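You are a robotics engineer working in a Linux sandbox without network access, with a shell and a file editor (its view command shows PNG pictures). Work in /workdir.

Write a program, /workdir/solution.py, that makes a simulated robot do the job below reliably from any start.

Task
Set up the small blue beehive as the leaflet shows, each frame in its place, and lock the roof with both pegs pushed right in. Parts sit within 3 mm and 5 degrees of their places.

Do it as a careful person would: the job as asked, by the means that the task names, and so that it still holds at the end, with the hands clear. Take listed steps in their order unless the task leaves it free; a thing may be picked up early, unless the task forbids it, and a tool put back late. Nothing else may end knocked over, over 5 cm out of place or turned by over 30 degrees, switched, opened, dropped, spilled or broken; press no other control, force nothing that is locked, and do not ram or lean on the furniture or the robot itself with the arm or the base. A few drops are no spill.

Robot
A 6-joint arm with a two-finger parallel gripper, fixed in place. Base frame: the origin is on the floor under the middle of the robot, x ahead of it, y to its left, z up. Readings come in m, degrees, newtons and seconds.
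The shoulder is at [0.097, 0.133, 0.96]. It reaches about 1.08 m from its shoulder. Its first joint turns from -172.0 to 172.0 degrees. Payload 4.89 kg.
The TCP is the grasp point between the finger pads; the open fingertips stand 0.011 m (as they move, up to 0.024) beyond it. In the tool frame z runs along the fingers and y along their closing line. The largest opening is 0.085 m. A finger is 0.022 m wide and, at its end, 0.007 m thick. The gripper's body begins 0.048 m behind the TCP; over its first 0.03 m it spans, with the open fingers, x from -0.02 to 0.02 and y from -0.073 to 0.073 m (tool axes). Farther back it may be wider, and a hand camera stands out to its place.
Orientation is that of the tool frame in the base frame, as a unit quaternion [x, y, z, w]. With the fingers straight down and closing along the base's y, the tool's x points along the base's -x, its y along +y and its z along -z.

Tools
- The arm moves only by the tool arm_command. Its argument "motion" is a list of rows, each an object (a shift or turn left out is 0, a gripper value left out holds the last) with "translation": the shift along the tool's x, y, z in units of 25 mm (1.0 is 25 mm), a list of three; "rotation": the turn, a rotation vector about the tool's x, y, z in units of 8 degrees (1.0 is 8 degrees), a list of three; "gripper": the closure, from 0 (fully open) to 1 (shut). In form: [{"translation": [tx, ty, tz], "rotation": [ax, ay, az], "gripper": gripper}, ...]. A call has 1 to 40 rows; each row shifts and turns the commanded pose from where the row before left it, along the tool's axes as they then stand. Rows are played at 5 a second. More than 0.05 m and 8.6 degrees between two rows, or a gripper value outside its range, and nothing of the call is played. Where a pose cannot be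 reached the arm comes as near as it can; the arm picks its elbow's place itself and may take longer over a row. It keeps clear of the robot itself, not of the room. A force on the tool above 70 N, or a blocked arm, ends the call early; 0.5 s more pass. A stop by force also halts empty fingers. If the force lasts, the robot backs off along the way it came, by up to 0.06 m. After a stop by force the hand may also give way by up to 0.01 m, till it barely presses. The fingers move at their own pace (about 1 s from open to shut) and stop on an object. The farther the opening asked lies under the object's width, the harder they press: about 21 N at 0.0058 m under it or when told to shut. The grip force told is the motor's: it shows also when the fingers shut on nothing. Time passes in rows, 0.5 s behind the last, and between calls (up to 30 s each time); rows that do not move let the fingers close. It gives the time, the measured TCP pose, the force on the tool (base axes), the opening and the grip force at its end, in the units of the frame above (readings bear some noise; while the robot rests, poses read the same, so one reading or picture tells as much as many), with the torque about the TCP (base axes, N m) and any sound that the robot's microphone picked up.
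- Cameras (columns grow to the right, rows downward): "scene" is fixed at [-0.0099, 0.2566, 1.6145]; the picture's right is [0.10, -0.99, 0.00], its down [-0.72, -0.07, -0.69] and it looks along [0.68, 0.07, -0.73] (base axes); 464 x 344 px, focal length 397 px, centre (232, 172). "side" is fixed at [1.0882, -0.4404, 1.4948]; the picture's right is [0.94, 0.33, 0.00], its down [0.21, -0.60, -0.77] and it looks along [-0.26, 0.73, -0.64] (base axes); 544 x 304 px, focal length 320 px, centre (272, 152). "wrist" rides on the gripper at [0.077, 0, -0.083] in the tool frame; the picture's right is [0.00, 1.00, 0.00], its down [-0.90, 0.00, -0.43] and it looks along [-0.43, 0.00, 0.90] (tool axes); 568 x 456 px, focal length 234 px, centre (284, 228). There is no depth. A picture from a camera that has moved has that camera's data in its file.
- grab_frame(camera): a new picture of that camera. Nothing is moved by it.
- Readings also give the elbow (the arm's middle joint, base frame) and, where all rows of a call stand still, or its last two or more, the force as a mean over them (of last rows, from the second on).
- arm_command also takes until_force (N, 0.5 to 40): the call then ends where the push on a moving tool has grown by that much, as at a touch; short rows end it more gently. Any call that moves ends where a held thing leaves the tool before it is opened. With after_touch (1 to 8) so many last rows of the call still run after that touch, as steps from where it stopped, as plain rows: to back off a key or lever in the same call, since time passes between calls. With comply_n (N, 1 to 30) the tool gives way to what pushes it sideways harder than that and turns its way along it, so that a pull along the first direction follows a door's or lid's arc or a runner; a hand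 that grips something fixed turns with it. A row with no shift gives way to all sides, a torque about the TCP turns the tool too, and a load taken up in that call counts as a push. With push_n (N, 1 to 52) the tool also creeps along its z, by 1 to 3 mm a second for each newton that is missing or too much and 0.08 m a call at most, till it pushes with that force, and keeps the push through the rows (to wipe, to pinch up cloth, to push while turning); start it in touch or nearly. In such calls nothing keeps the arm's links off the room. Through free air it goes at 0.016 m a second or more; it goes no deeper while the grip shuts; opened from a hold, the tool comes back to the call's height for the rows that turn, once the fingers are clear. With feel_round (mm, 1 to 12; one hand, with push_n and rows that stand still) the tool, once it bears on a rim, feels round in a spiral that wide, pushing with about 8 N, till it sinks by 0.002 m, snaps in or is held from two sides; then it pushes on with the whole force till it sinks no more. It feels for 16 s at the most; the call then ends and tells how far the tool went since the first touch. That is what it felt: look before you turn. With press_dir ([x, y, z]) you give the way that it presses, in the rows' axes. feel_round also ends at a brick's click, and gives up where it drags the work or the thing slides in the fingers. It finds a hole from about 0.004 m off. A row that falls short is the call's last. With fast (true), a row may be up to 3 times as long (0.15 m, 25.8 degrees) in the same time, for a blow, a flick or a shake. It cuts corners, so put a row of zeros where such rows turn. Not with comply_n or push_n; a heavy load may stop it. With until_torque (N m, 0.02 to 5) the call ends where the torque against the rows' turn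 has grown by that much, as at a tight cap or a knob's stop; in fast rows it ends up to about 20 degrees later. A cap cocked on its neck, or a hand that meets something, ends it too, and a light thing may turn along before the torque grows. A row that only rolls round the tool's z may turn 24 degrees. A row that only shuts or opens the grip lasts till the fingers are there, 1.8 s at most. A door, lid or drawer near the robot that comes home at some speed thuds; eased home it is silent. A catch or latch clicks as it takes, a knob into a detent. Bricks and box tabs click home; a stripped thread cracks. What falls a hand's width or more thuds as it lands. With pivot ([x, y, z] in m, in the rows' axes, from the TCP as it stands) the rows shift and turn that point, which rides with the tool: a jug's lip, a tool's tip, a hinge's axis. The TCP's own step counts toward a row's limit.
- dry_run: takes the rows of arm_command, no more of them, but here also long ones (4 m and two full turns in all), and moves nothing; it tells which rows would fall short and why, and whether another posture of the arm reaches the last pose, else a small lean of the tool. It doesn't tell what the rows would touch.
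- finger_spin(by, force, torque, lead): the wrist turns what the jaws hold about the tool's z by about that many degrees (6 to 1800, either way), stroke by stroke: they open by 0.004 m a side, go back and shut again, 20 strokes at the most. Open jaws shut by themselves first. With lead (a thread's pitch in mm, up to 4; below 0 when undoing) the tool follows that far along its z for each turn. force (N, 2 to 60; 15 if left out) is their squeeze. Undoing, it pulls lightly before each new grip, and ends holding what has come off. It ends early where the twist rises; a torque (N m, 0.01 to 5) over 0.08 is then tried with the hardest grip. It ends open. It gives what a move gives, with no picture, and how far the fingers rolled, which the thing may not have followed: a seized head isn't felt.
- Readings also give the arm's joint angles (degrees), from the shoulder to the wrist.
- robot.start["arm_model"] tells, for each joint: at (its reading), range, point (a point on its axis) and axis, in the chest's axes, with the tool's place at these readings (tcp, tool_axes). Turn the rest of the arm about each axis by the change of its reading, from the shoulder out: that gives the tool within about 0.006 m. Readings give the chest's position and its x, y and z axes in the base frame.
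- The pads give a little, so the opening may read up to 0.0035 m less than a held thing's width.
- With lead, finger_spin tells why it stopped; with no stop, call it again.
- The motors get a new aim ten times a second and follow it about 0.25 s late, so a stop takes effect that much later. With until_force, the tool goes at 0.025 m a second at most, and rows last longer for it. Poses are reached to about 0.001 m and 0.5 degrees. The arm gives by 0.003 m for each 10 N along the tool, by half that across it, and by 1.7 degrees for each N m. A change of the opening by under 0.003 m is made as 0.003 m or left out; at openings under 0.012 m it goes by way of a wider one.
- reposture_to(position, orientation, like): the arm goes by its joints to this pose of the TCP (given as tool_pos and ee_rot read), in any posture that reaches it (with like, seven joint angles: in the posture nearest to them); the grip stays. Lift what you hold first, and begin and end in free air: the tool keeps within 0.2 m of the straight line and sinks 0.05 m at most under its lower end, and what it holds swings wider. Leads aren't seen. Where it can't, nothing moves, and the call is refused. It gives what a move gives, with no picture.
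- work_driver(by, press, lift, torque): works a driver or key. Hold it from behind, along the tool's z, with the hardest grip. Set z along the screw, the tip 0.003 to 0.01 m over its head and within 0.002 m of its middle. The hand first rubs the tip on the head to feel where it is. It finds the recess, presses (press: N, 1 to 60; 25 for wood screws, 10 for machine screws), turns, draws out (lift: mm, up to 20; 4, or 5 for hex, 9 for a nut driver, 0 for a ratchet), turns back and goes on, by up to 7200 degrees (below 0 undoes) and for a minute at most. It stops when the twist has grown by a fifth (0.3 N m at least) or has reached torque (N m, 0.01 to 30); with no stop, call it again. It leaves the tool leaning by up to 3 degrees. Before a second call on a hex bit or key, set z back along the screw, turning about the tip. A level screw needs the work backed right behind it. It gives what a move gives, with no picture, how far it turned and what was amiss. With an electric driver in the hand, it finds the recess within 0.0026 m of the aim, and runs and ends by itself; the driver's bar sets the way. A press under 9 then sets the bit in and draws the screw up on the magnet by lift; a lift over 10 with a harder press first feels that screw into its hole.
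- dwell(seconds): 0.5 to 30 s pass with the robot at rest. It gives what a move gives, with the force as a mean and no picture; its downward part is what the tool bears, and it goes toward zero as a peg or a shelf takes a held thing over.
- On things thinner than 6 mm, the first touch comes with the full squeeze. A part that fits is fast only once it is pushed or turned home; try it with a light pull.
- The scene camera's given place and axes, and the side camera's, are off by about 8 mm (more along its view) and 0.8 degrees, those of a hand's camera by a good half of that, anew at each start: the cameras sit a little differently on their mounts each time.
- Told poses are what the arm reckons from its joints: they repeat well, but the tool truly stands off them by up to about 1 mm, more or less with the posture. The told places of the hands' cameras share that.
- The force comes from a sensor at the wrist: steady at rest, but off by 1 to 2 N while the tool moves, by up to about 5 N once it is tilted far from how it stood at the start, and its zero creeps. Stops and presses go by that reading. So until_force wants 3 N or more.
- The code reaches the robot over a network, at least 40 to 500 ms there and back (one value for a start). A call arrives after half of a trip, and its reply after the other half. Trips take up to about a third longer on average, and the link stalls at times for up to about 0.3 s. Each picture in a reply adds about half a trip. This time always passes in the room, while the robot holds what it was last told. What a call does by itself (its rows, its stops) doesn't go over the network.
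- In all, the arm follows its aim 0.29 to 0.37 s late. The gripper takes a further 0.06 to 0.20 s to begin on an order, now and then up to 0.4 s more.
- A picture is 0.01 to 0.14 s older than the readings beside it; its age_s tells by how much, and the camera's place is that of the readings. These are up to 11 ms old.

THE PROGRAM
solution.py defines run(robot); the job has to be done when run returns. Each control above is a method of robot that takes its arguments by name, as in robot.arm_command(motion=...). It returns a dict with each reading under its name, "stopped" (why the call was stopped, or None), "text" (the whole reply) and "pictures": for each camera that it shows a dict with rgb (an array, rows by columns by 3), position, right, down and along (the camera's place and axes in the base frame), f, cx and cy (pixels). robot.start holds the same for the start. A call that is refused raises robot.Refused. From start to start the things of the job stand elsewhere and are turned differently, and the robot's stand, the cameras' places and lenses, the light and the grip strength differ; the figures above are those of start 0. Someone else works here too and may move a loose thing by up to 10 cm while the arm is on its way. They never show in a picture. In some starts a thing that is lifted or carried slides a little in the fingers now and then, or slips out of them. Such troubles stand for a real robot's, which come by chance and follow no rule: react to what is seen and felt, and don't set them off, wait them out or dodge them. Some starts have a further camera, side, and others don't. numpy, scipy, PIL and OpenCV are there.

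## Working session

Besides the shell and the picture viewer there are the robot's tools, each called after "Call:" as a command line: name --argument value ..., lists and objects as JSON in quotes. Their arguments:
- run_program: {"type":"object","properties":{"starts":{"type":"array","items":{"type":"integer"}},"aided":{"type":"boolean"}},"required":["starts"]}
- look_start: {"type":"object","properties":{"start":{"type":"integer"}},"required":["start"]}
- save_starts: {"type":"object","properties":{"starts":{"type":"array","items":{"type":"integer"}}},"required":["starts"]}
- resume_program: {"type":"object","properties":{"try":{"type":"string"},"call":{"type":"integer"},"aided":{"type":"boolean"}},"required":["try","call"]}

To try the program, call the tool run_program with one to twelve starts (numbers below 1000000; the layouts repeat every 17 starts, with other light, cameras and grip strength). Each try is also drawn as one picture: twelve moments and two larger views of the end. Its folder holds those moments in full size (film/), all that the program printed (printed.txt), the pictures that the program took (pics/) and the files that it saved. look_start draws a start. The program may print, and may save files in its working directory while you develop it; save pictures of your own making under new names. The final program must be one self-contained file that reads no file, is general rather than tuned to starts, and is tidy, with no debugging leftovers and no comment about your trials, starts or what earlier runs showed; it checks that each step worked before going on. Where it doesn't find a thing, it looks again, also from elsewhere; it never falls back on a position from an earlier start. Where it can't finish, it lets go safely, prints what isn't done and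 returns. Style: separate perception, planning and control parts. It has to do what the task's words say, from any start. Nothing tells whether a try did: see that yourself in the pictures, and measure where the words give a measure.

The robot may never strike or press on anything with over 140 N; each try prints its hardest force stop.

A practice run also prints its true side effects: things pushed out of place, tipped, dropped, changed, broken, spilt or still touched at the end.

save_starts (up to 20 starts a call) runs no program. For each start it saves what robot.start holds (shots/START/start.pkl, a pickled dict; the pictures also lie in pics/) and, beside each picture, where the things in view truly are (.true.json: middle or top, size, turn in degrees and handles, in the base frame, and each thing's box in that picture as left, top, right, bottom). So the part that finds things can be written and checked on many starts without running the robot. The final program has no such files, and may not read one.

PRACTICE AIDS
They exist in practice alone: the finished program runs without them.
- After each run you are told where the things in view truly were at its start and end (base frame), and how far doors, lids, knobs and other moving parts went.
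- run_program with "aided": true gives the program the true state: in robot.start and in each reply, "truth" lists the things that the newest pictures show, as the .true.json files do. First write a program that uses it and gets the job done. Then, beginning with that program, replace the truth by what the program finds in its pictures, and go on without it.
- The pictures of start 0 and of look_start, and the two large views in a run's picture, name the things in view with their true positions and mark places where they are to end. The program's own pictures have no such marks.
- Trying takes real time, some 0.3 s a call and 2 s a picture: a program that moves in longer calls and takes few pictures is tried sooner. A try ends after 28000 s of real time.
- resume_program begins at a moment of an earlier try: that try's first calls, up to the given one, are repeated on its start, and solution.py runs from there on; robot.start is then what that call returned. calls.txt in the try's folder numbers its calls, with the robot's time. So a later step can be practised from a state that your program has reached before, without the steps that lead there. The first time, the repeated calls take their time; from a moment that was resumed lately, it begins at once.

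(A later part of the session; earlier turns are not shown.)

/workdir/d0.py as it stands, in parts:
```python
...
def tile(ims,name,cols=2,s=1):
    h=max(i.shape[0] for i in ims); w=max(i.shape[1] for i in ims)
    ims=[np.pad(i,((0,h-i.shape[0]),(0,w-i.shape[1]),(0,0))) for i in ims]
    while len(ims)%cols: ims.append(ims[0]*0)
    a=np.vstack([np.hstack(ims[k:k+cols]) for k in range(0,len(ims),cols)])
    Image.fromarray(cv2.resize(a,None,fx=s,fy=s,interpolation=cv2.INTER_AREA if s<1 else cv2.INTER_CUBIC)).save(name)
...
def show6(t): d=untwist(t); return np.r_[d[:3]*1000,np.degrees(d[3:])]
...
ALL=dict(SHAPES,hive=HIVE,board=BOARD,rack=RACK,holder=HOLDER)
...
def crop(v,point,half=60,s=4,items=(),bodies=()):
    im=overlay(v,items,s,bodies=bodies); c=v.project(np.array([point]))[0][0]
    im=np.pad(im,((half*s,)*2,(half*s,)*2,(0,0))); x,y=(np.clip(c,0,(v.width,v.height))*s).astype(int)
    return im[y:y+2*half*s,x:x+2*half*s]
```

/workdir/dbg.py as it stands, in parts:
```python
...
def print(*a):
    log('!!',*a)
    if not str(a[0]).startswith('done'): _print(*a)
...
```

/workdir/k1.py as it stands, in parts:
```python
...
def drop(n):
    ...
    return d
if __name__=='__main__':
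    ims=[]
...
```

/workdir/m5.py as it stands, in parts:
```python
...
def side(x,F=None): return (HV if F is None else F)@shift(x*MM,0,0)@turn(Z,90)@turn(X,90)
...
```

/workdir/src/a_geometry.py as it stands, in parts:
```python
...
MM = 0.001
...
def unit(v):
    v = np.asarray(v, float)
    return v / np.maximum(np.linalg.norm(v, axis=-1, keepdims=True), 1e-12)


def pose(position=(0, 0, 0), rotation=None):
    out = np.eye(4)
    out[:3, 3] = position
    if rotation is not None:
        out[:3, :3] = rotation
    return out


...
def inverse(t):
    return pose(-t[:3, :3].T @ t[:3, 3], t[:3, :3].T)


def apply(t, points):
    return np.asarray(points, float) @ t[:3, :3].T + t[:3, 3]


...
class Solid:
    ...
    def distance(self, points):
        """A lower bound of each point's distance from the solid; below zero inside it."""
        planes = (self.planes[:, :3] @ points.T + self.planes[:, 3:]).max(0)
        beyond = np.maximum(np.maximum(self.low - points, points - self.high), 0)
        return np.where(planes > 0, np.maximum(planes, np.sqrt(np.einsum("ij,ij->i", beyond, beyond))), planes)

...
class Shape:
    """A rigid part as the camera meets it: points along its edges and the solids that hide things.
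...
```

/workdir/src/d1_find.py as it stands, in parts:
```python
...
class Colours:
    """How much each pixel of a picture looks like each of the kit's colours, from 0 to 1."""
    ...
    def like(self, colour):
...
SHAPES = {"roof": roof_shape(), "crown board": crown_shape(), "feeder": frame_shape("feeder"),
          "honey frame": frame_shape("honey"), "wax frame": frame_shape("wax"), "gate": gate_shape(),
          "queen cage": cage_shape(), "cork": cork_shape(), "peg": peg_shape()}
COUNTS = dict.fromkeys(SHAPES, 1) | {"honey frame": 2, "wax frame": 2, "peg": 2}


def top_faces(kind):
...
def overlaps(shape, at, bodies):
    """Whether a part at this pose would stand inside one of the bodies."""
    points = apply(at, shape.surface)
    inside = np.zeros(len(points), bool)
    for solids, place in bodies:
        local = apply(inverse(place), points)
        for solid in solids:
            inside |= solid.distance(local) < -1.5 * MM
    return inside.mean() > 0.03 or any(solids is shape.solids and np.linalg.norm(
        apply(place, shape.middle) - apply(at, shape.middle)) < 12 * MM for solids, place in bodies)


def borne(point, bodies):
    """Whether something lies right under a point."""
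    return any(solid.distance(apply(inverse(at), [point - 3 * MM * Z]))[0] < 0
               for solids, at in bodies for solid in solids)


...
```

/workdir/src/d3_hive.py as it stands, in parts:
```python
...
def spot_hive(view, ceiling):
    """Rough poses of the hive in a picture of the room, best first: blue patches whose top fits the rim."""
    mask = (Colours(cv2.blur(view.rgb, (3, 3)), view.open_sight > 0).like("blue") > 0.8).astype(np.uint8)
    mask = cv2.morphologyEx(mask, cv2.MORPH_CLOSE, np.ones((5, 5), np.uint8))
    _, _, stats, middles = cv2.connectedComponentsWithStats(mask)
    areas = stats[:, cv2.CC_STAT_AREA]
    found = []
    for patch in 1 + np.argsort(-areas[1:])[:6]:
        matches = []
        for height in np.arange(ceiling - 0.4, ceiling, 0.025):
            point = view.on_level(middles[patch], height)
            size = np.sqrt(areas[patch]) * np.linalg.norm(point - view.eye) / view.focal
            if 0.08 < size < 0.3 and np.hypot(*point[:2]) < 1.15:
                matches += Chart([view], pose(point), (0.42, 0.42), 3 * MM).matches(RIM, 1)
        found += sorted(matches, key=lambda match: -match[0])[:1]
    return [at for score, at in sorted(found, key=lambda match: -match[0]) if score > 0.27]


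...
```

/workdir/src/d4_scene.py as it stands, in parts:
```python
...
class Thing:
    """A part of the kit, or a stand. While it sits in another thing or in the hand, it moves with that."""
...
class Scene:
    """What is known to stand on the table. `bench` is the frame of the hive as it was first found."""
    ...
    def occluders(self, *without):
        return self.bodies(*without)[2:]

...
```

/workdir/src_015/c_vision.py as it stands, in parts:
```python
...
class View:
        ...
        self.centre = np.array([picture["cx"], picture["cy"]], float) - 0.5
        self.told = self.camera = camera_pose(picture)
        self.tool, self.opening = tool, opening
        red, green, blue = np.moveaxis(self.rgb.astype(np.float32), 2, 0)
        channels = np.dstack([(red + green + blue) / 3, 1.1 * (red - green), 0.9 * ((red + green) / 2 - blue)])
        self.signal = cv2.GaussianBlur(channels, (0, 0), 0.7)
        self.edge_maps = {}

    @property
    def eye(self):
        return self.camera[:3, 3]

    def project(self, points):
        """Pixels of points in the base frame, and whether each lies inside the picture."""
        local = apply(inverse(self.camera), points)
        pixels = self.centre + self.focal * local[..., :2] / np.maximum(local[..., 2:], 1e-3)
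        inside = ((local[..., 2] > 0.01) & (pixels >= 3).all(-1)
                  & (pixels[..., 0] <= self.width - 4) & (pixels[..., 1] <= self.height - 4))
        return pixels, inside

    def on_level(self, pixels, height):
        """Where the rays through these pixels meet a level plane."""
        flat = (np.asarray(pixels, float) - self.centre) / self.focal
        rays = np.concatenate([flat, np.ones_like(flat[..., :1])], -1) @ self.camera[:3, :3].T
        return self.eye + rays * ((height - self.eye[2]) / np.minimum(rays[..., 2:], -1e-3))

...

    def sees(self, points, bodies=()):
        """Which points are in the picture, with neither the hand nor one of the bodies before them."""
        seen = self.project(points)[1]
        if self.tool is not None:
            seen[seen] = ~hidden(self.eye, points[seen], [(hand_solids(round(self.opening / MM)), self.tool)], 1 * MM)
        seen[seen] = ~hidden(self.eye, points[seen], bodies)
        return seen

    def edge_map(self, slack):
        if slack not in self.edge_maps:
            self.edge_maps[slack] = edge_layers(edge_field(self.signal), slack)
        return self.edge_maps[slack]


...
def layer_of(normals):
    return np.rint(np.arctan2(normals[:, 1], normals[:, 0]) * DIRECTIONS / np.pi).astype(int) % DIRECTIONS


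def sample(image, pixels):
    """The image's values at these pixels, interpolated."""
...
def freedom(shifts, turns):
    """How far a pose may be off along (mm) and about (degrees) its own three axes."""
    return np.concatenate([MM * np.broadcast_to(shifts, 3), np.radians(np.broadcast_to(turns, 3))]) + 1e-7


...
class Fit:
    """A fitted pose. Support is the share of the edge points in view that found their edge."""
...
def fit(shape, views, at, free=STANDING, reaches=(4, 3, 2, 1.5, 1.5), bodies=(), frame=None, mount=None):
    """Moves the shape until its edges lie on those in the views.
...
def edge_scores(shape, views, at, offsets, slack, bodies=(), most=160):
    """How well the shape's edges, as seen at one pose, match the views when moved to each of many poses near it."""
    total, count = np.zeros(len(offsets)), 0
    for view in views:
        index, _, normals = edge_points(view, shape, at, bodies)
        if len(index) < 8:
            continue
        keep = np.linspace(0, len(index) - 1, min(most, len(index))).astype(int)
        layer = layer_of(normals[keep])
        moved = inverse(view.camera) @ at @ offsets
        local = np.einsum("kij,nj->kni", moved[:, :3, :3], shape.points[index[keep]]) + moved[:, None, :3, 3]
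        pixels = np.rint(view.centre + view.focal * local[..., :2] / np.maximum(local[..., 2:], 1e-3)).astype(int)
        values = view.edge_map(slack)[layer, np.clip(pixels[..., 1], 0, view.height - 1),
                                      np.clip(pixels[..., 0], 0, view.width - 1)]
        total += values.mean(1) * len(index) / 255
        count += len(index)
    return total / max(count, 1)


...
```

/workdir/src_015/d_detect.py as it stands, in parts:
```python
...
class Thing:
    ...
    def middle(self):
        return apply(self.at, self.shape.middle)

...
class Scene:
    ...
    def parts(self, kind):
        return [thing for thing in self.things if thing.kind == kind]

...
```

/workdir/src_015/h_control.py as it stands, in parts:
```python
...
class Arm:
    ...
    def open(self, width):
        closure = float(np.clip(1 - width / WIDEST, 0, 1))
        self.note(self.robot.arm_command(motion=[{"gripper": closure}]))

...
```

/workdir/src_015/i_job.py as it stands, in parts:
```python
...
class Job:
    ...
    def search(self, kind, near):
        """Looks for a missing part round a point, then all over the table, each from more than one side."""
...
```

View /workdir/v/a.png

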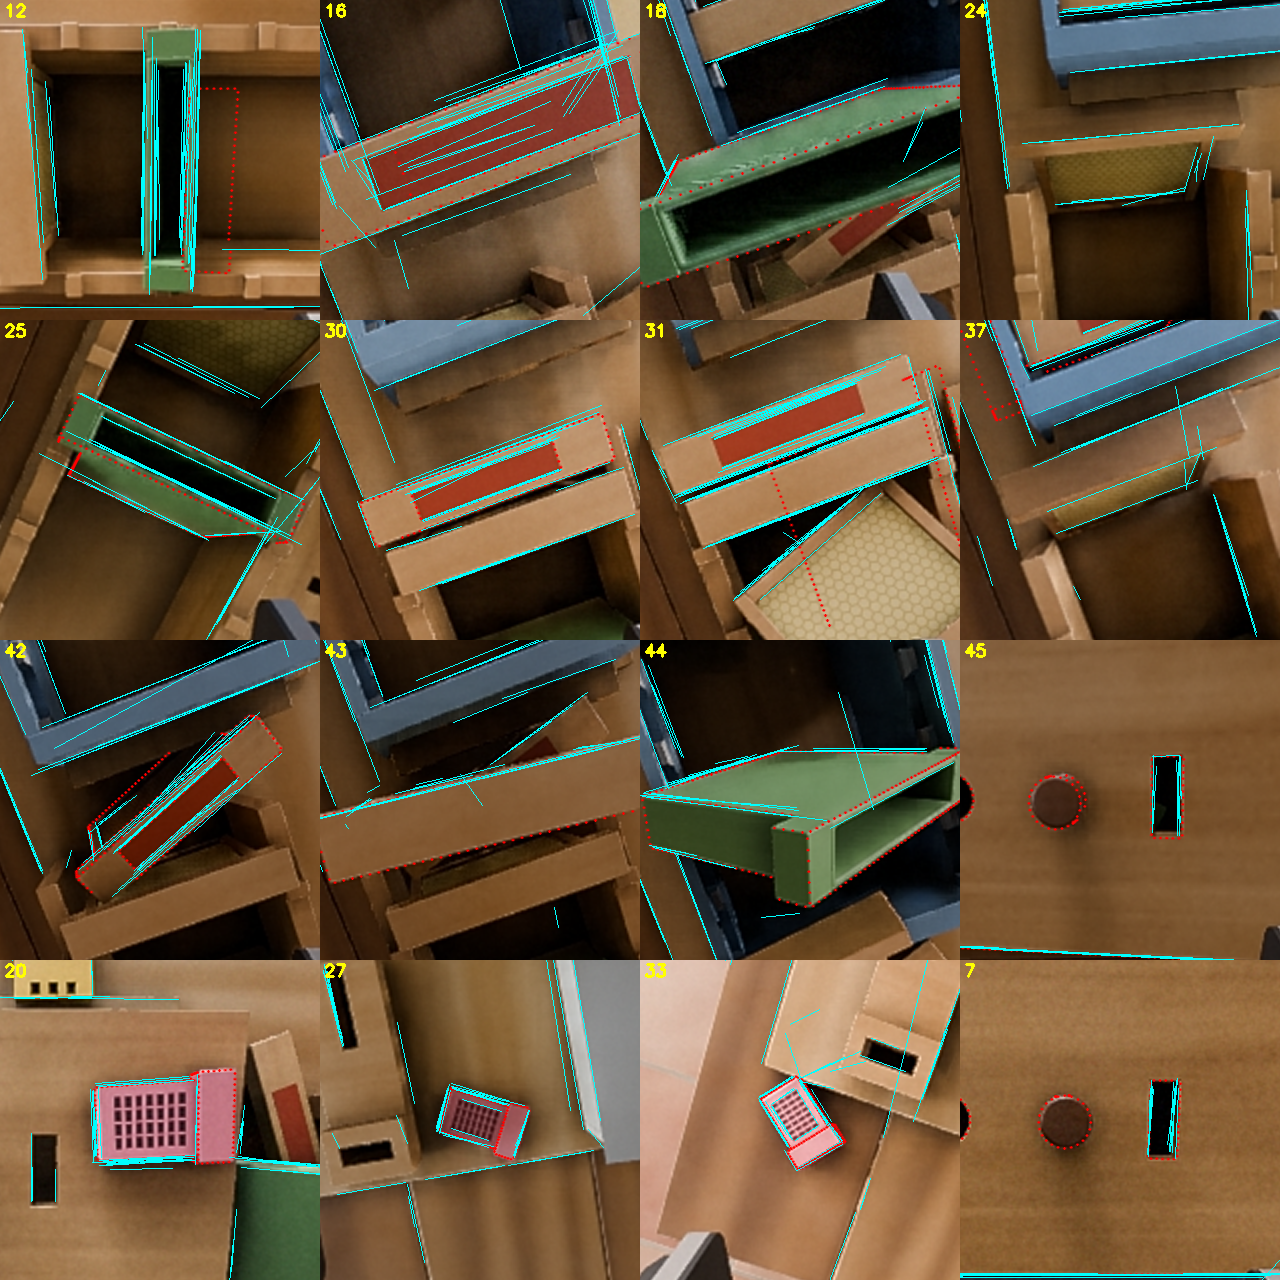

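```bash
cd /workdir; cat > src/d2_fallen.py <<'E'
# ======================================================================================
# Perception: parts that have fallen and may lie in any way
# ======================================================================================

ANYHOW = freedom(10, 10)
QUARTER_TURNS = [pose(rotation=matrix) for matrix in Rotation.create_group("O").as_matrix()]


def along_edges(ends, count):
    """Evenly spread points on each of many straight edges, given by their ends."""
    shares = ((np.arange(count) + 0.5) / count)[:, None]
    return ends[:, None, 0] * (1 - shares) + ends[:, None, 1] * shares


def off_edges(points, ends):
    """How far each of the points is from each of the straight edges."""
    runs = ends[:, 1] - ends[:, 0]
    offsets = points[:, None] - ends[:, 0]
    shares = np.clip(np.sum(offsets * runs, -1) / np.sum(runs * runs, -1), 0, 1)
    return np.linalg.norm(offsets - shares[..., None] * runs, axis=-1)


def picture_edges(view, colour):
    """The straight edges in a picture that border on a colour, each as the rays through its two ends."""
    detector, found = cv2.createLineSegmentDetector(), [np.zeros((0, 1, 4))]
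    grey, red_green, yellow_blue = np.moveaxis(view.signal, 2, 0)
    for image in (90 * np.log1p(grey / 16), 128 + 200 * red_green / (grey + 30), 60 + 150 * yellow_blue / (grey + 30)):
        lines = detector.detect(np.clip(image, 0, 255).astype(np.uint8))[0]
        found += [] if lines is None else [lines]
    ends = np.vstack(found).reshape(-1, 2, 2)
    wanted = view.open_sight
    if colour:
        wanted = cv2.dilate(cv2.blur(view.colours.like(colour).astype(np.float32), (3, 3)), np.ones((5, 5), np.uint8))
    keep = (np.linalg.norm(ends[:, 0] - ends[:, 1], axis=1) > 8) & (sample(wanted, along_edges(ends, 5)).mean(1) > 0.35)
    return view.rays(ends[keep])


def edge_evidence(view, ends):
    """How clearly a view shows each of these edges in space, from 0 to 1."""
    pixels, inside = view.project(along_edges(ends, 7))
    run = pixels[:, -1] - pixels[:, 0]
    columns, rows = np.moveaxis(np.rint(pixels).astype(int) * inside[..., None], 2, 0)
    return (view.edge_map(0)[layer_of(run[:, ::-1] * (-1, 1))[:, None], rows, columns] * inside).mean(1) / 255


def crossings(view, rays, other, other_rays):
    """Where in space the edges of one view would be if they were edges of another view: their numbers and ends."""
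    normals = unit(np.cross(other_rays[:, 0], other_rays[:, 1]))
    depths = (normals @ (other.eye - view.eye))[:, None] / (np.einsum("iek,jk->ije", rays, normals) + 1e-12)
    steep = np.abs(unit(np.cross(rays[:, 0], rays[:, 1])) @ normals.T) < 0.985
    i, j = np.nonzero(steep & ((depths > 0.06) & (depths < 0.6)).all(2))
    ends = view.eye + depths[i, j][..., None] * rays[i]
    run = other_rays[j, 1] - other_rays[j, 0]
    one, two = (np.sort(np.einsum("iek,ik->ie", sight, run)) for sight in (unit(ends - other.eye), other_rays[j]))
    shared = np.minimum(one[:, 1], two[:, 1]) - np.maximum(one[:, 0], two[:, 0])
    keep = shared > 0.45 * np.maximum(one[:, 1] - one[:, 0], two[:, 1] - two[:, 0])
    return i[keep], ends[keep]


def space_edges(views, colour, middle, reach, bodies):
    """Straight edges in space round a point that belong to none of the known bodies, the clearest first."""
    rays, found = [picture_edges(view, colour) for view in views], []
    for view, own in zip(views, rays):
        others = [(other, theirs) for other, theirs in zip(views, rays) if other is not view]
        numbers, ends = map(np.concatenate, zip(*(crossings(view, own, *other) for other in others)))
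        scores = sum(np.square(edge_evidence(other, ends)) for other, _ in others)
        free = room_at(along_edges(ends, 3).reshape(-1, 3), bodies).reshape(-1, 3)
        known = np.abs(free).max(1) < 2 * MM
        scores *= np.where(known, 1.5, free.min(1) > -2 * MM)
        order = np.argsort(-scores)
        best = order[np.unique(numbers[order], return_index=True)[1]]
        best = best[(scores[best] > 0.5) & ~known[best] & (np.linalg.norm(ends[best, 0] - middle, axis=1) < reach)]
        found += zip(scores[best] * np.linalg.norm(ends[best, 0] - ends[best, 1], axis=1) ** 0.3, ends[best])
    edges = np.zeros((0, 2, 3))
    for _, ends in sorted(found, key=lambda pair: -pair[0]):
        if len(edges) < 200 and (off_edges(ends, edges).max(0) > 2.5 * MM).all():
            edges = np.vstack([edges, [ends]])
    return edges


def corner_frames(edges, slack):
    """For each two edges that are square to each other, in both orders: the frame that they span and their ends in it.

    Its x runs along the first edge, its y along the second, and its z leads from the one to the other.
    """
    runs = unit(edges[:, 1] - edges[:, 0])
    i, j = np.nonzero(np.abs(runs @ runs.T) < slack)
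    z = unit(np.cross(runs[i], runs[j]))
    axes = np.stack([runs[i], np.cross(z, runs[i]), z], -1)
    first, second = ((edges[k] - edges[i, :1]) @ axes for k in (i, j))
    across = second[:, :, 0].mean(1)[:, None]
    frames = np.tile(np.eye(4), (len(i), 1, 1))
    frames[:, :3, :3], frames[:, :3, 3] = axes, edges[i, 0] + across * runs[i]
    return frames, np.column_stack([first[:, :, 0] - across, second[:, :, 1], second[:, :, 2].mean(1)]), i < j


def corner_poses(shape, edges):
    """All poses that lay two of the shape's straight edges on two of these edges in space."""
    own_frames, own_ends, _ = corner_frames(np.vstack([shape.straight, shape.straight[:, ::-1]]), 0.01)
    to_part = np.linalg.inv(own_frames)
    frames, ends, once = corner_frames(edges, 0.13)
    poses = [np.zeros((0, 4, 4))]
    for frame, seen in zip(frames[once], ends[once]):
        over = ((own_ends - seen) * (1, -1, 1, -1, 0)).max(1)
        poses.append(frame @ to_part[(over < 4 * MM) & (np.abs(own_ends[:, 4] - seen[4]) < 2 * MM)])
    return np.vstack(poses)


def rough_scores(shape, views, poses):
    """How well each of very many poses matches the edges in the views, without regard to what hides what."""
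    index = np.flatnonzero(shape.kinds == Shape.CONVEX)
    index = index[np.linspace(0, len(index) - 1, 90).astype(int)]
    points, tangents = shape.points[index].T, shape.tangents[index].T
    scores = np.zeros(len(poses))
    for view, first in itertools.product(views, range(0, len(poses), 2000)):
        moved = inverse(view.camera) @ poses[first:first + 2000]
        axes = moved[:, :3, :3]
        local, run = axes @ points + moved[:, :3, 3:], axes @ tangents
        facing = np.minimum(*(np.sum(local * (axes @ side[index].T), 1) for side in (shape.normals, shape.others))) < 0
        flat = local[:, :2] / np.maximum(local[:, 2:], 1e-3)
        run = run[:, :2] - flat * run[:, 2:]
        layers = layer_of(np.column_stack([-run[:, 1].ravel(), run[:, 0].ravel()])).reshape(facing.shape)
        columns, rows = (np.clip(np.rint(view.centre[k] + view.focal * flat[:, k]), 0, size - 1).astype(int)
                         for k, size in enumerate((view.width, view.height)))
        scores[first:first + 2000] += np.sum(facing * (view.edge_map(1)[layers, rows, columns] / 255 - 0.2), 1)
    return scores


def guess_poses(kind, views, middle, reach, bodies, count=14):
    """Rough poses of a part that lies anyhow round a point, from the straight edges that the views agree on."""
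    shape = SHAPES[kind]
    poses = corner_poses(shape, space_edges(views, BODY_COLOURS.get(kind), middle, reach, bodies))
    marks = np.vstack([solid.middle + 0.8 * (solid.corners[:8] - solid.middle) for solid in shape.solids])
    points = np.einsum("kij,nj->kni", poses[:, :3, :3], marks) + poses[:, None, :3, 3]
    free = room_at(points.reshape(-1, 3), bodies).reshape(points.shape[:2]).min(1) > -3 * MM
    poses, points = poses[free], points[free]
    scores, best = rough_scores(shape, views, poses), []
    while len(best) < count and np.isfinite(scores).any():
        best.append(poses[scores.argmax()])
        scores[np.linalg.norm(np.sort(points, 1) - np.sort(points[scores.argmax()], 0), axis=2).max(1) < 5 * MM] = -np.inf
    return best


def likeliest(shape, views, guesses, bodies):
    """The best fit of a part that lies anyhow: from these guesses, or turned so that it fills the same room."""
    def best_of(poses):
        fits = [fit(shape, views, at, ANYHOW, (5, 4, 3, 2, 1.5, 1.5), bodies) for at in poses]
        return max((found for found in fits if not overlaps(shape, found.at, bodies)),
                   key=lambda found: found.evidence, default=Fit(np.eye(4), 0.0, 0, ANYHOW))

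    found, size = best_of(guesses), np.ptp(shape.corners, axis=0)
    alike = [pose(shape.middle) @ turned @ pose(-shape.middle) for turned in QUARTER_TURNS
             if np.abs(np.abs(turned[:3, :3] @ size) - size).max() < 6 * MM]
    return best_of([found.at @ turned for turned in alike]) if found.count else found
E
python - <<'E'
import re
p='/workdir/src/c_vision.py'; s=open(p).read()
s=s.replace('''    def on_level(self, pixels, height):
        """Where the rays through these pixels meet a level plane."""
        flat = (np.asarray(pixels, float) - self.centre) / self.focal
        rays = np.concatenate([flat, np.ones_like(flat[..., :1])], -1) @ self.camera[:3, :3].T
        return''','''    def rays(self, pixels):
        flat = (np.asarray(pixels, float) - self.centre) / self.focal
        return unit(np.concatenate([flat, np.ones_like(flat[..., :1])], -1) @ self.camera[:3, :3].T)

    def on_level(self, pixels, height):
        """Where the rays through these pixels meet a level plane."""
        rays = self.rays(pixels)
        return''')
s=s.replace('''    def sees(self, points, bodies=()):''','''    @property
    def colours(self):
        return Colours(cv2.blur(self.rgb, (3, 3)), self.open_sight > 0)

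    def sees(self, points, bodies=()):''')
open(p,'w').write(s)
p='/workdir/src/d3_hive.py'; s=open(p).read()
s=s.replace('Colours(cv2.blur(view.rgb, (3, 3)), view.open_sight > 0).like','view.colours.like'); open(p,'w').write(s)
p='/workdir/src/a_geometry.py'; s=open(p).read()
s+='''

def room_at(points, bodies, enough=10 * MM):
    """How far each point is from the nearest of the bodies, but at most `enough`; below zero inside one."""
    room = np.full(len(points), enough)
    for solids, at in bodies:
        local = apply(inverse(at), points)
        for solid in solids:
            near = ((local > solid.low - enough) & (local < solid.high + enough)).all(1)
            room[near] = np.minimum(room[near], solid.distance(local[near]))
    return room
'''
open(p,'w').write(s)
p='/workdir/src/d1_find.py'; s=open(p).read()
s=s.replace('''    points = apply(at, shape.surface)
    inside = np.zeros(len(points), bool)
    for solids, place in bodies:
        local = apply(inverse(place), points)
        for solid in solids:
            inside |= solid.distance(local) < -1.5 * MM
''','''    inside = room_at(apply(at, shape.surface), bodies) < -1.5 * MM
''')
s=s.replace('''    return any(solid.distance(apply(inverse(at), [point - 3 * MM * Z]))[0] < 0
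               for solids, at in bodies for solid in solids)
''','''    return room_at([point - 3 * MM * Z], bodies)[0] < 0
''')
s=s.replace('''"peg": 2}
''','''"peg": 2}
BODY_COLOURS = {"feeder": "green", "gate": "yellow", "queen cage": "pink", "roof": "grey", "peg": "brown"}
''')
open(p,'w').write(s)
p='/workdir/src/d4_scene.py'; s=open(p).read()
m=re.search(r'def apart\(shape.*?\n\n\n',s,re.S); s=s.replace(m[0],''); open(p,'w').write(s)
p='/workdir/src/a_geometry.py'; s=open(p).read(); s+='\n\n'+m[0].rstrip()+'\n'; open(p,'w').write(s)
E
cat > k3.py <<'E'
from k1 import *
from multiprocessing import Pool
def scene_of(d):
    sc=Scene(d['hive']); sc.things=[Thing(k,ALL[k],at) for k,at in d['vs'][0].things]; sc.hive=sc.things[0]; return sc
def job(n):
    d=drop(n); sc=scene_of(d); t=time.time(); vs=d['vs']; kind=d['kind']; c=np.array(d['true']['centre'])
    near=apply(d['hive'],(*(np.array(d['near'])*MM),0.05)); shape=SHAPES[kind]
    if not len(shape.straight): return f'{n} {kind}',np.zeros((320,320,3),np.uint8)
    ps=guess_poses(kind,vs,near,0.25,sc.bodies()); t1=time.time()-t
    f=likeliest(shape,vs,ps,sc.bodies()); err=np.linalg.norm(apply(f.at,shape.middle)-c)*1000; tilt=np.degrees(np.arccos(f.at[2,2]))
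    rank=[k for k,p in enumerate(ps) if np.linalg.norm(apply(p,shape.middle)-c)<0.006][:1]
    txt=f'{n} {kind} t {t1:.1f} {time.time()-t:.1f} rank {rank} {f.support:.2f}/{f.count} err {err:.0f} tilt {tilt:.0f}({d["true"]["tilt"]})'+(' <<<<' if err>3 or abs(tilt-d['true']['tilt'])>5 else '')
    v=min(vs,key=lambda v:np.linalg.norm(v.project(c[None])[0][0]-(284,180)))
    im=crop(v,c,80,2,[(shape,f.at)],sc.occluders()).copy(); cv2.putText(im,f"{n}",(4,16),0,0.55,(255,255,0),2)
    return txt,im
if __name__=='__main__':
    with Pool(2) as p: r=p.map(job,list(map(int,sys.argv[1:])),1)
    print('\n'.join(t for t,_ in r)); bad=[i for t,i in r if '<<' in t]
    if bad: tile(bad,'v/a.png',4)
E
OMP_NUM_THREADS=1 python k3.py $(seq 0 46)
```

```text
0 gate t 0.2 0.2 rank [] 0.00/0 err 1114 tilt 0(0) <<<<
1 honey frame t 1.7 2.7 rank [0] 0.84/776 err 2 tilt 3(0)
2 wax frame t 1.5 2.5 rank [1] 0.91/695 err 1 tilt 88(88)
3 feeder t 0.4 1.4 rank [0] 0.92/605 err 2 tilt 85(85)
4 gate t 0.3 1.4 rank [0] 0.92/600 err 2 tilt 1(0)
5 honey frame t 1.6 2.6 rank [1] 0.86/780 err 2 tilt 81(81)
6 feeder t 0.6 1.5 rank [0] 0.96/516 err 2 tilt 37(37)
7 crown board t 0.8 2.1 rank [0] 0.89/1286 err 1 tilt 0(0)
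8 roof t 0.6 1.4 rank [] 0.34/47 err 422 tilt 179(143) <<<<
9 gate t 0.3 0.8 rank [0] 0.82/492 err 1 tilt 34(53) <<<<
10 honey frame t 1.6 2.6 rank [0] 0.85/835 err 1 tilt 1(0)
11 wax frame t 1.3 2.2 rank [0] 0.91/723 err 1 tilt 1(0)
12 feeder t 0.5 1.3 rank [0] 0.65/484 err 3 tilt 1(7) <<<<
13 crown board t 0.9 1.8 rank [0] 0.92/1465 err 1 tilt 1(0)
14 roof t 0.8 1.8 rank [0] 0.93/1044 err 1 tilt 0(0)
15 gate t 0.3 1.4 rank [0] 0.87/694 err 1 tilt 103(105)
16 honey frame t 1.7 2.8 rank [0] 0.82/902 err 1 tilt 1(0)
17 wax frame t 1.3 2.3 rank [0] 0.81/610 err 0 tilt 0(0)
18 feeder t 0.5 1.4 rank [0] 0.75/502 err 1 tilt 0(0)
19 cork
20 queen cage t 0.4 1.2 rank [0] 0.86/519 err 0 tilt 83(86)
21 roof t 0.8 1.7 rank [0] 0.95/1053 err 1 tilt 0(0)
22 gate t 0.3 1.4 rank [0] 0.91/724 err 1 tilt 95(97)
23 honey frame t 1.4 2.5 rank [0] 0.83/783 err 3 tilt 3(0)
24 wax frame t 1.3 2.2 rank [1] 0.70/910 err 3 tilt 30(34)
25 feeder t 0.5 1.3 rank [0] 0.77/504 err 1 tilt 15(15)
26 cork
27 queen cage t 0.3 1.0 rank [0] 0.93/500 err 1 tilt 83(86)
28 roof t 0.8 1.9 rank [0] 0.92/1166 err 1 tilt 6(6)
29 gate t 0.3 0.7 rank [] 0.90/377 err 2 tilt 42(42)
30 honey frame t 1.3 2.4 rank [0] 0.89/974 err 1 tilt 1(0)
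31 wax frame t 1.2 2.1 rank [7] 0.86/637 err 27 tilt 1(0) <<<<
32 cork
33 queen cage t 0.3 0.9 rank [0] 0.00/0 err 1051 tilt 0(86) <<<<
34 roof t 0.6 1.5 rank [0] 0.93/966 err 0 tilt 0(0)
35 gate t 0.2 0.2 rank [] 0.00/0 err 1061 tilt 0(0) <<<<
36 honey frame t 1.6 2.7 rank [0] 0.84/835 err 1 tilt 1(0)
37 wax frame t 1.3 2.2 rank [1] 0.76/740 err 2 tilt 15(18)
38 feeder t 0.5 1.3 rank [0] 0.75/489 err 1 tilt 0(0)
39 crown board t 0.8 1.9 rank [0] 0.94/1495 err 1 tilt 1(0)
40 roof t 0.6 1.5 rank [0] 0.89/1014 err 1 tilt 1(0)
41 gate t 0.3 1.2 rank [0] 0.93/620 err 1 tilt 180(180)
42 honey frame t 1.3 2.4 rank [0] 0.85/925 err 2 tilt 9(9)
43 wax frame t 1.4 2.4 rank [0] 0.82/699 err 2 tilt 2(2)
44 feeder t 0.4 1.3 rank [0] 0.97/687 err 1 tilt 45(45)
45 crown board t 0.7 1.7 rank [0] 0.87/1272 err 2 tilt 9(9)
46 roof t 0.4 1.0 rank [] 0.55/20 err 362 tilt 103(151) <<<<
```

```bash
cd /workdir; cat > k5.py <<'E'
from k3 import *
d=drop(33); sc=scene_of(d); vs=d['vs']; shape=SHAPES['queen cage']
near=apply(d['hive'],(*(np.array(d['near'])*MM),0.05))
ps=guess_poses('queen cage',vs,near,0.25,sc.bodies())
f=fit(shape,vs,ps[0],ANYHOW,(5,4,3,2,1.5,1.5),sc.occluders()); print(f.support,f.count,show6(inverse(d['hive'])@f.at))
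for t,b in zip(['table','leaf']+[t.kind for t in sc.things],sc.bodies()):
    r=room_at(apply(f.at,shape.surface),[b]); 
    if r.min()<0.005: print(t,r.min(),(r<-0.0015).mean())
f=fit(shape,vs,ps[0],ANYHOW,(5,4,3,2,1.5,1.5),sc.bodies()); print(f.support,f.count,show6(inverse(d['hive'])@f.at))
print([ (t.kind,show6(inverse(d['hive'])@t.at)) for t in sc.things if t.kind in('board','holder')])
# pegs from the views of gate drops
for n in (9,15,22,29,41,4):
    d=drop(n); sc=scene_of(d); vs=d['vs']
    for peg in sc.parts('peg'):
        if sum(v.sees(peg.middle[None],sc.occluders(peg))[0] for v in vs)<3: continue
        t=time.time(); b=sc.bodies(peg); ps=guess_poses('peg',vs,peg.middle,0.25,b); f=likeliest(SHAPES['peg'],vs,ps,b)
        print(n,len(ps),'%.2f/%d'%(f.support,f.count),show6(inverse(peg.at)@f.at),'%.1f'%(time.time()-t))
ims=[]
for n in (19,26,32,0,33):
    d=drop(n); c=np.array(d['true']['centre'])
    ims+=[crop(v,c,40 if n!=0 else 80,4 if n else 2) for v in d['vs']]
tile(ims,'v/a.png',4,0.75)
E
OMP_NUM_THREADS=1 python k5.py
```

```text
0.8477876106194691 565 [ 431.35 -207.06   -7.69  -38.9    77.67   38.56]
table -0.0013686492422073752 0.0
board -0.0005194988124644917 0.0
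0.8770949720670391 537 [ 431.89 -207.51   -9.31  -38.75   75.16   39.67]
[('board', array([  0.08, -55.33,  -0.5 ,   0.01,   0.07,  -0.08])), ('holder', array([ 298.71, -140.41,   -0.11,   -0.02,   -0.02,   -0.35]))]
9 0 0.00/0 [-747.49  -91.52 -759.12   -0.      0.     -4.11] 0.4
9 9 0.55/520 [  -4.76   -3.5     2.27  -13.38  -10.4  -174.05] 1.1
15 2 0.00/0 [ 410.    345.11 -759.8    -0.01   -0.01 -147.17] 0.6
15 0 0.00/0 [ 349.7  -338.22 -759.38   -0.01   -0.01  119.44] 0.4
22 0 0.00/0 [-615.35 -228.91 -759.8    -0.     -0.01  -10.14] 0.4
22 9 0.81/363 [  0.34  -0.15  -0.59  -1.64 -94.19   0.48] 1.1
29 0 0.00/0 [-367.73 -453.55 -759.29   -0.     -0.01   44.66] 0.3
29 13 0.78/488 [-0.21  0.13 -1.27  1.61 96.78  1.4 ] 1.3
4 0 0.00/0 [ 542.03 -390.74 -759.71    0.02    0.02  122.43] 0.6
4 0 0.00/0 [-294.56  605.92 -759.36   -0.     -0.02  -79.52] 0.5
```

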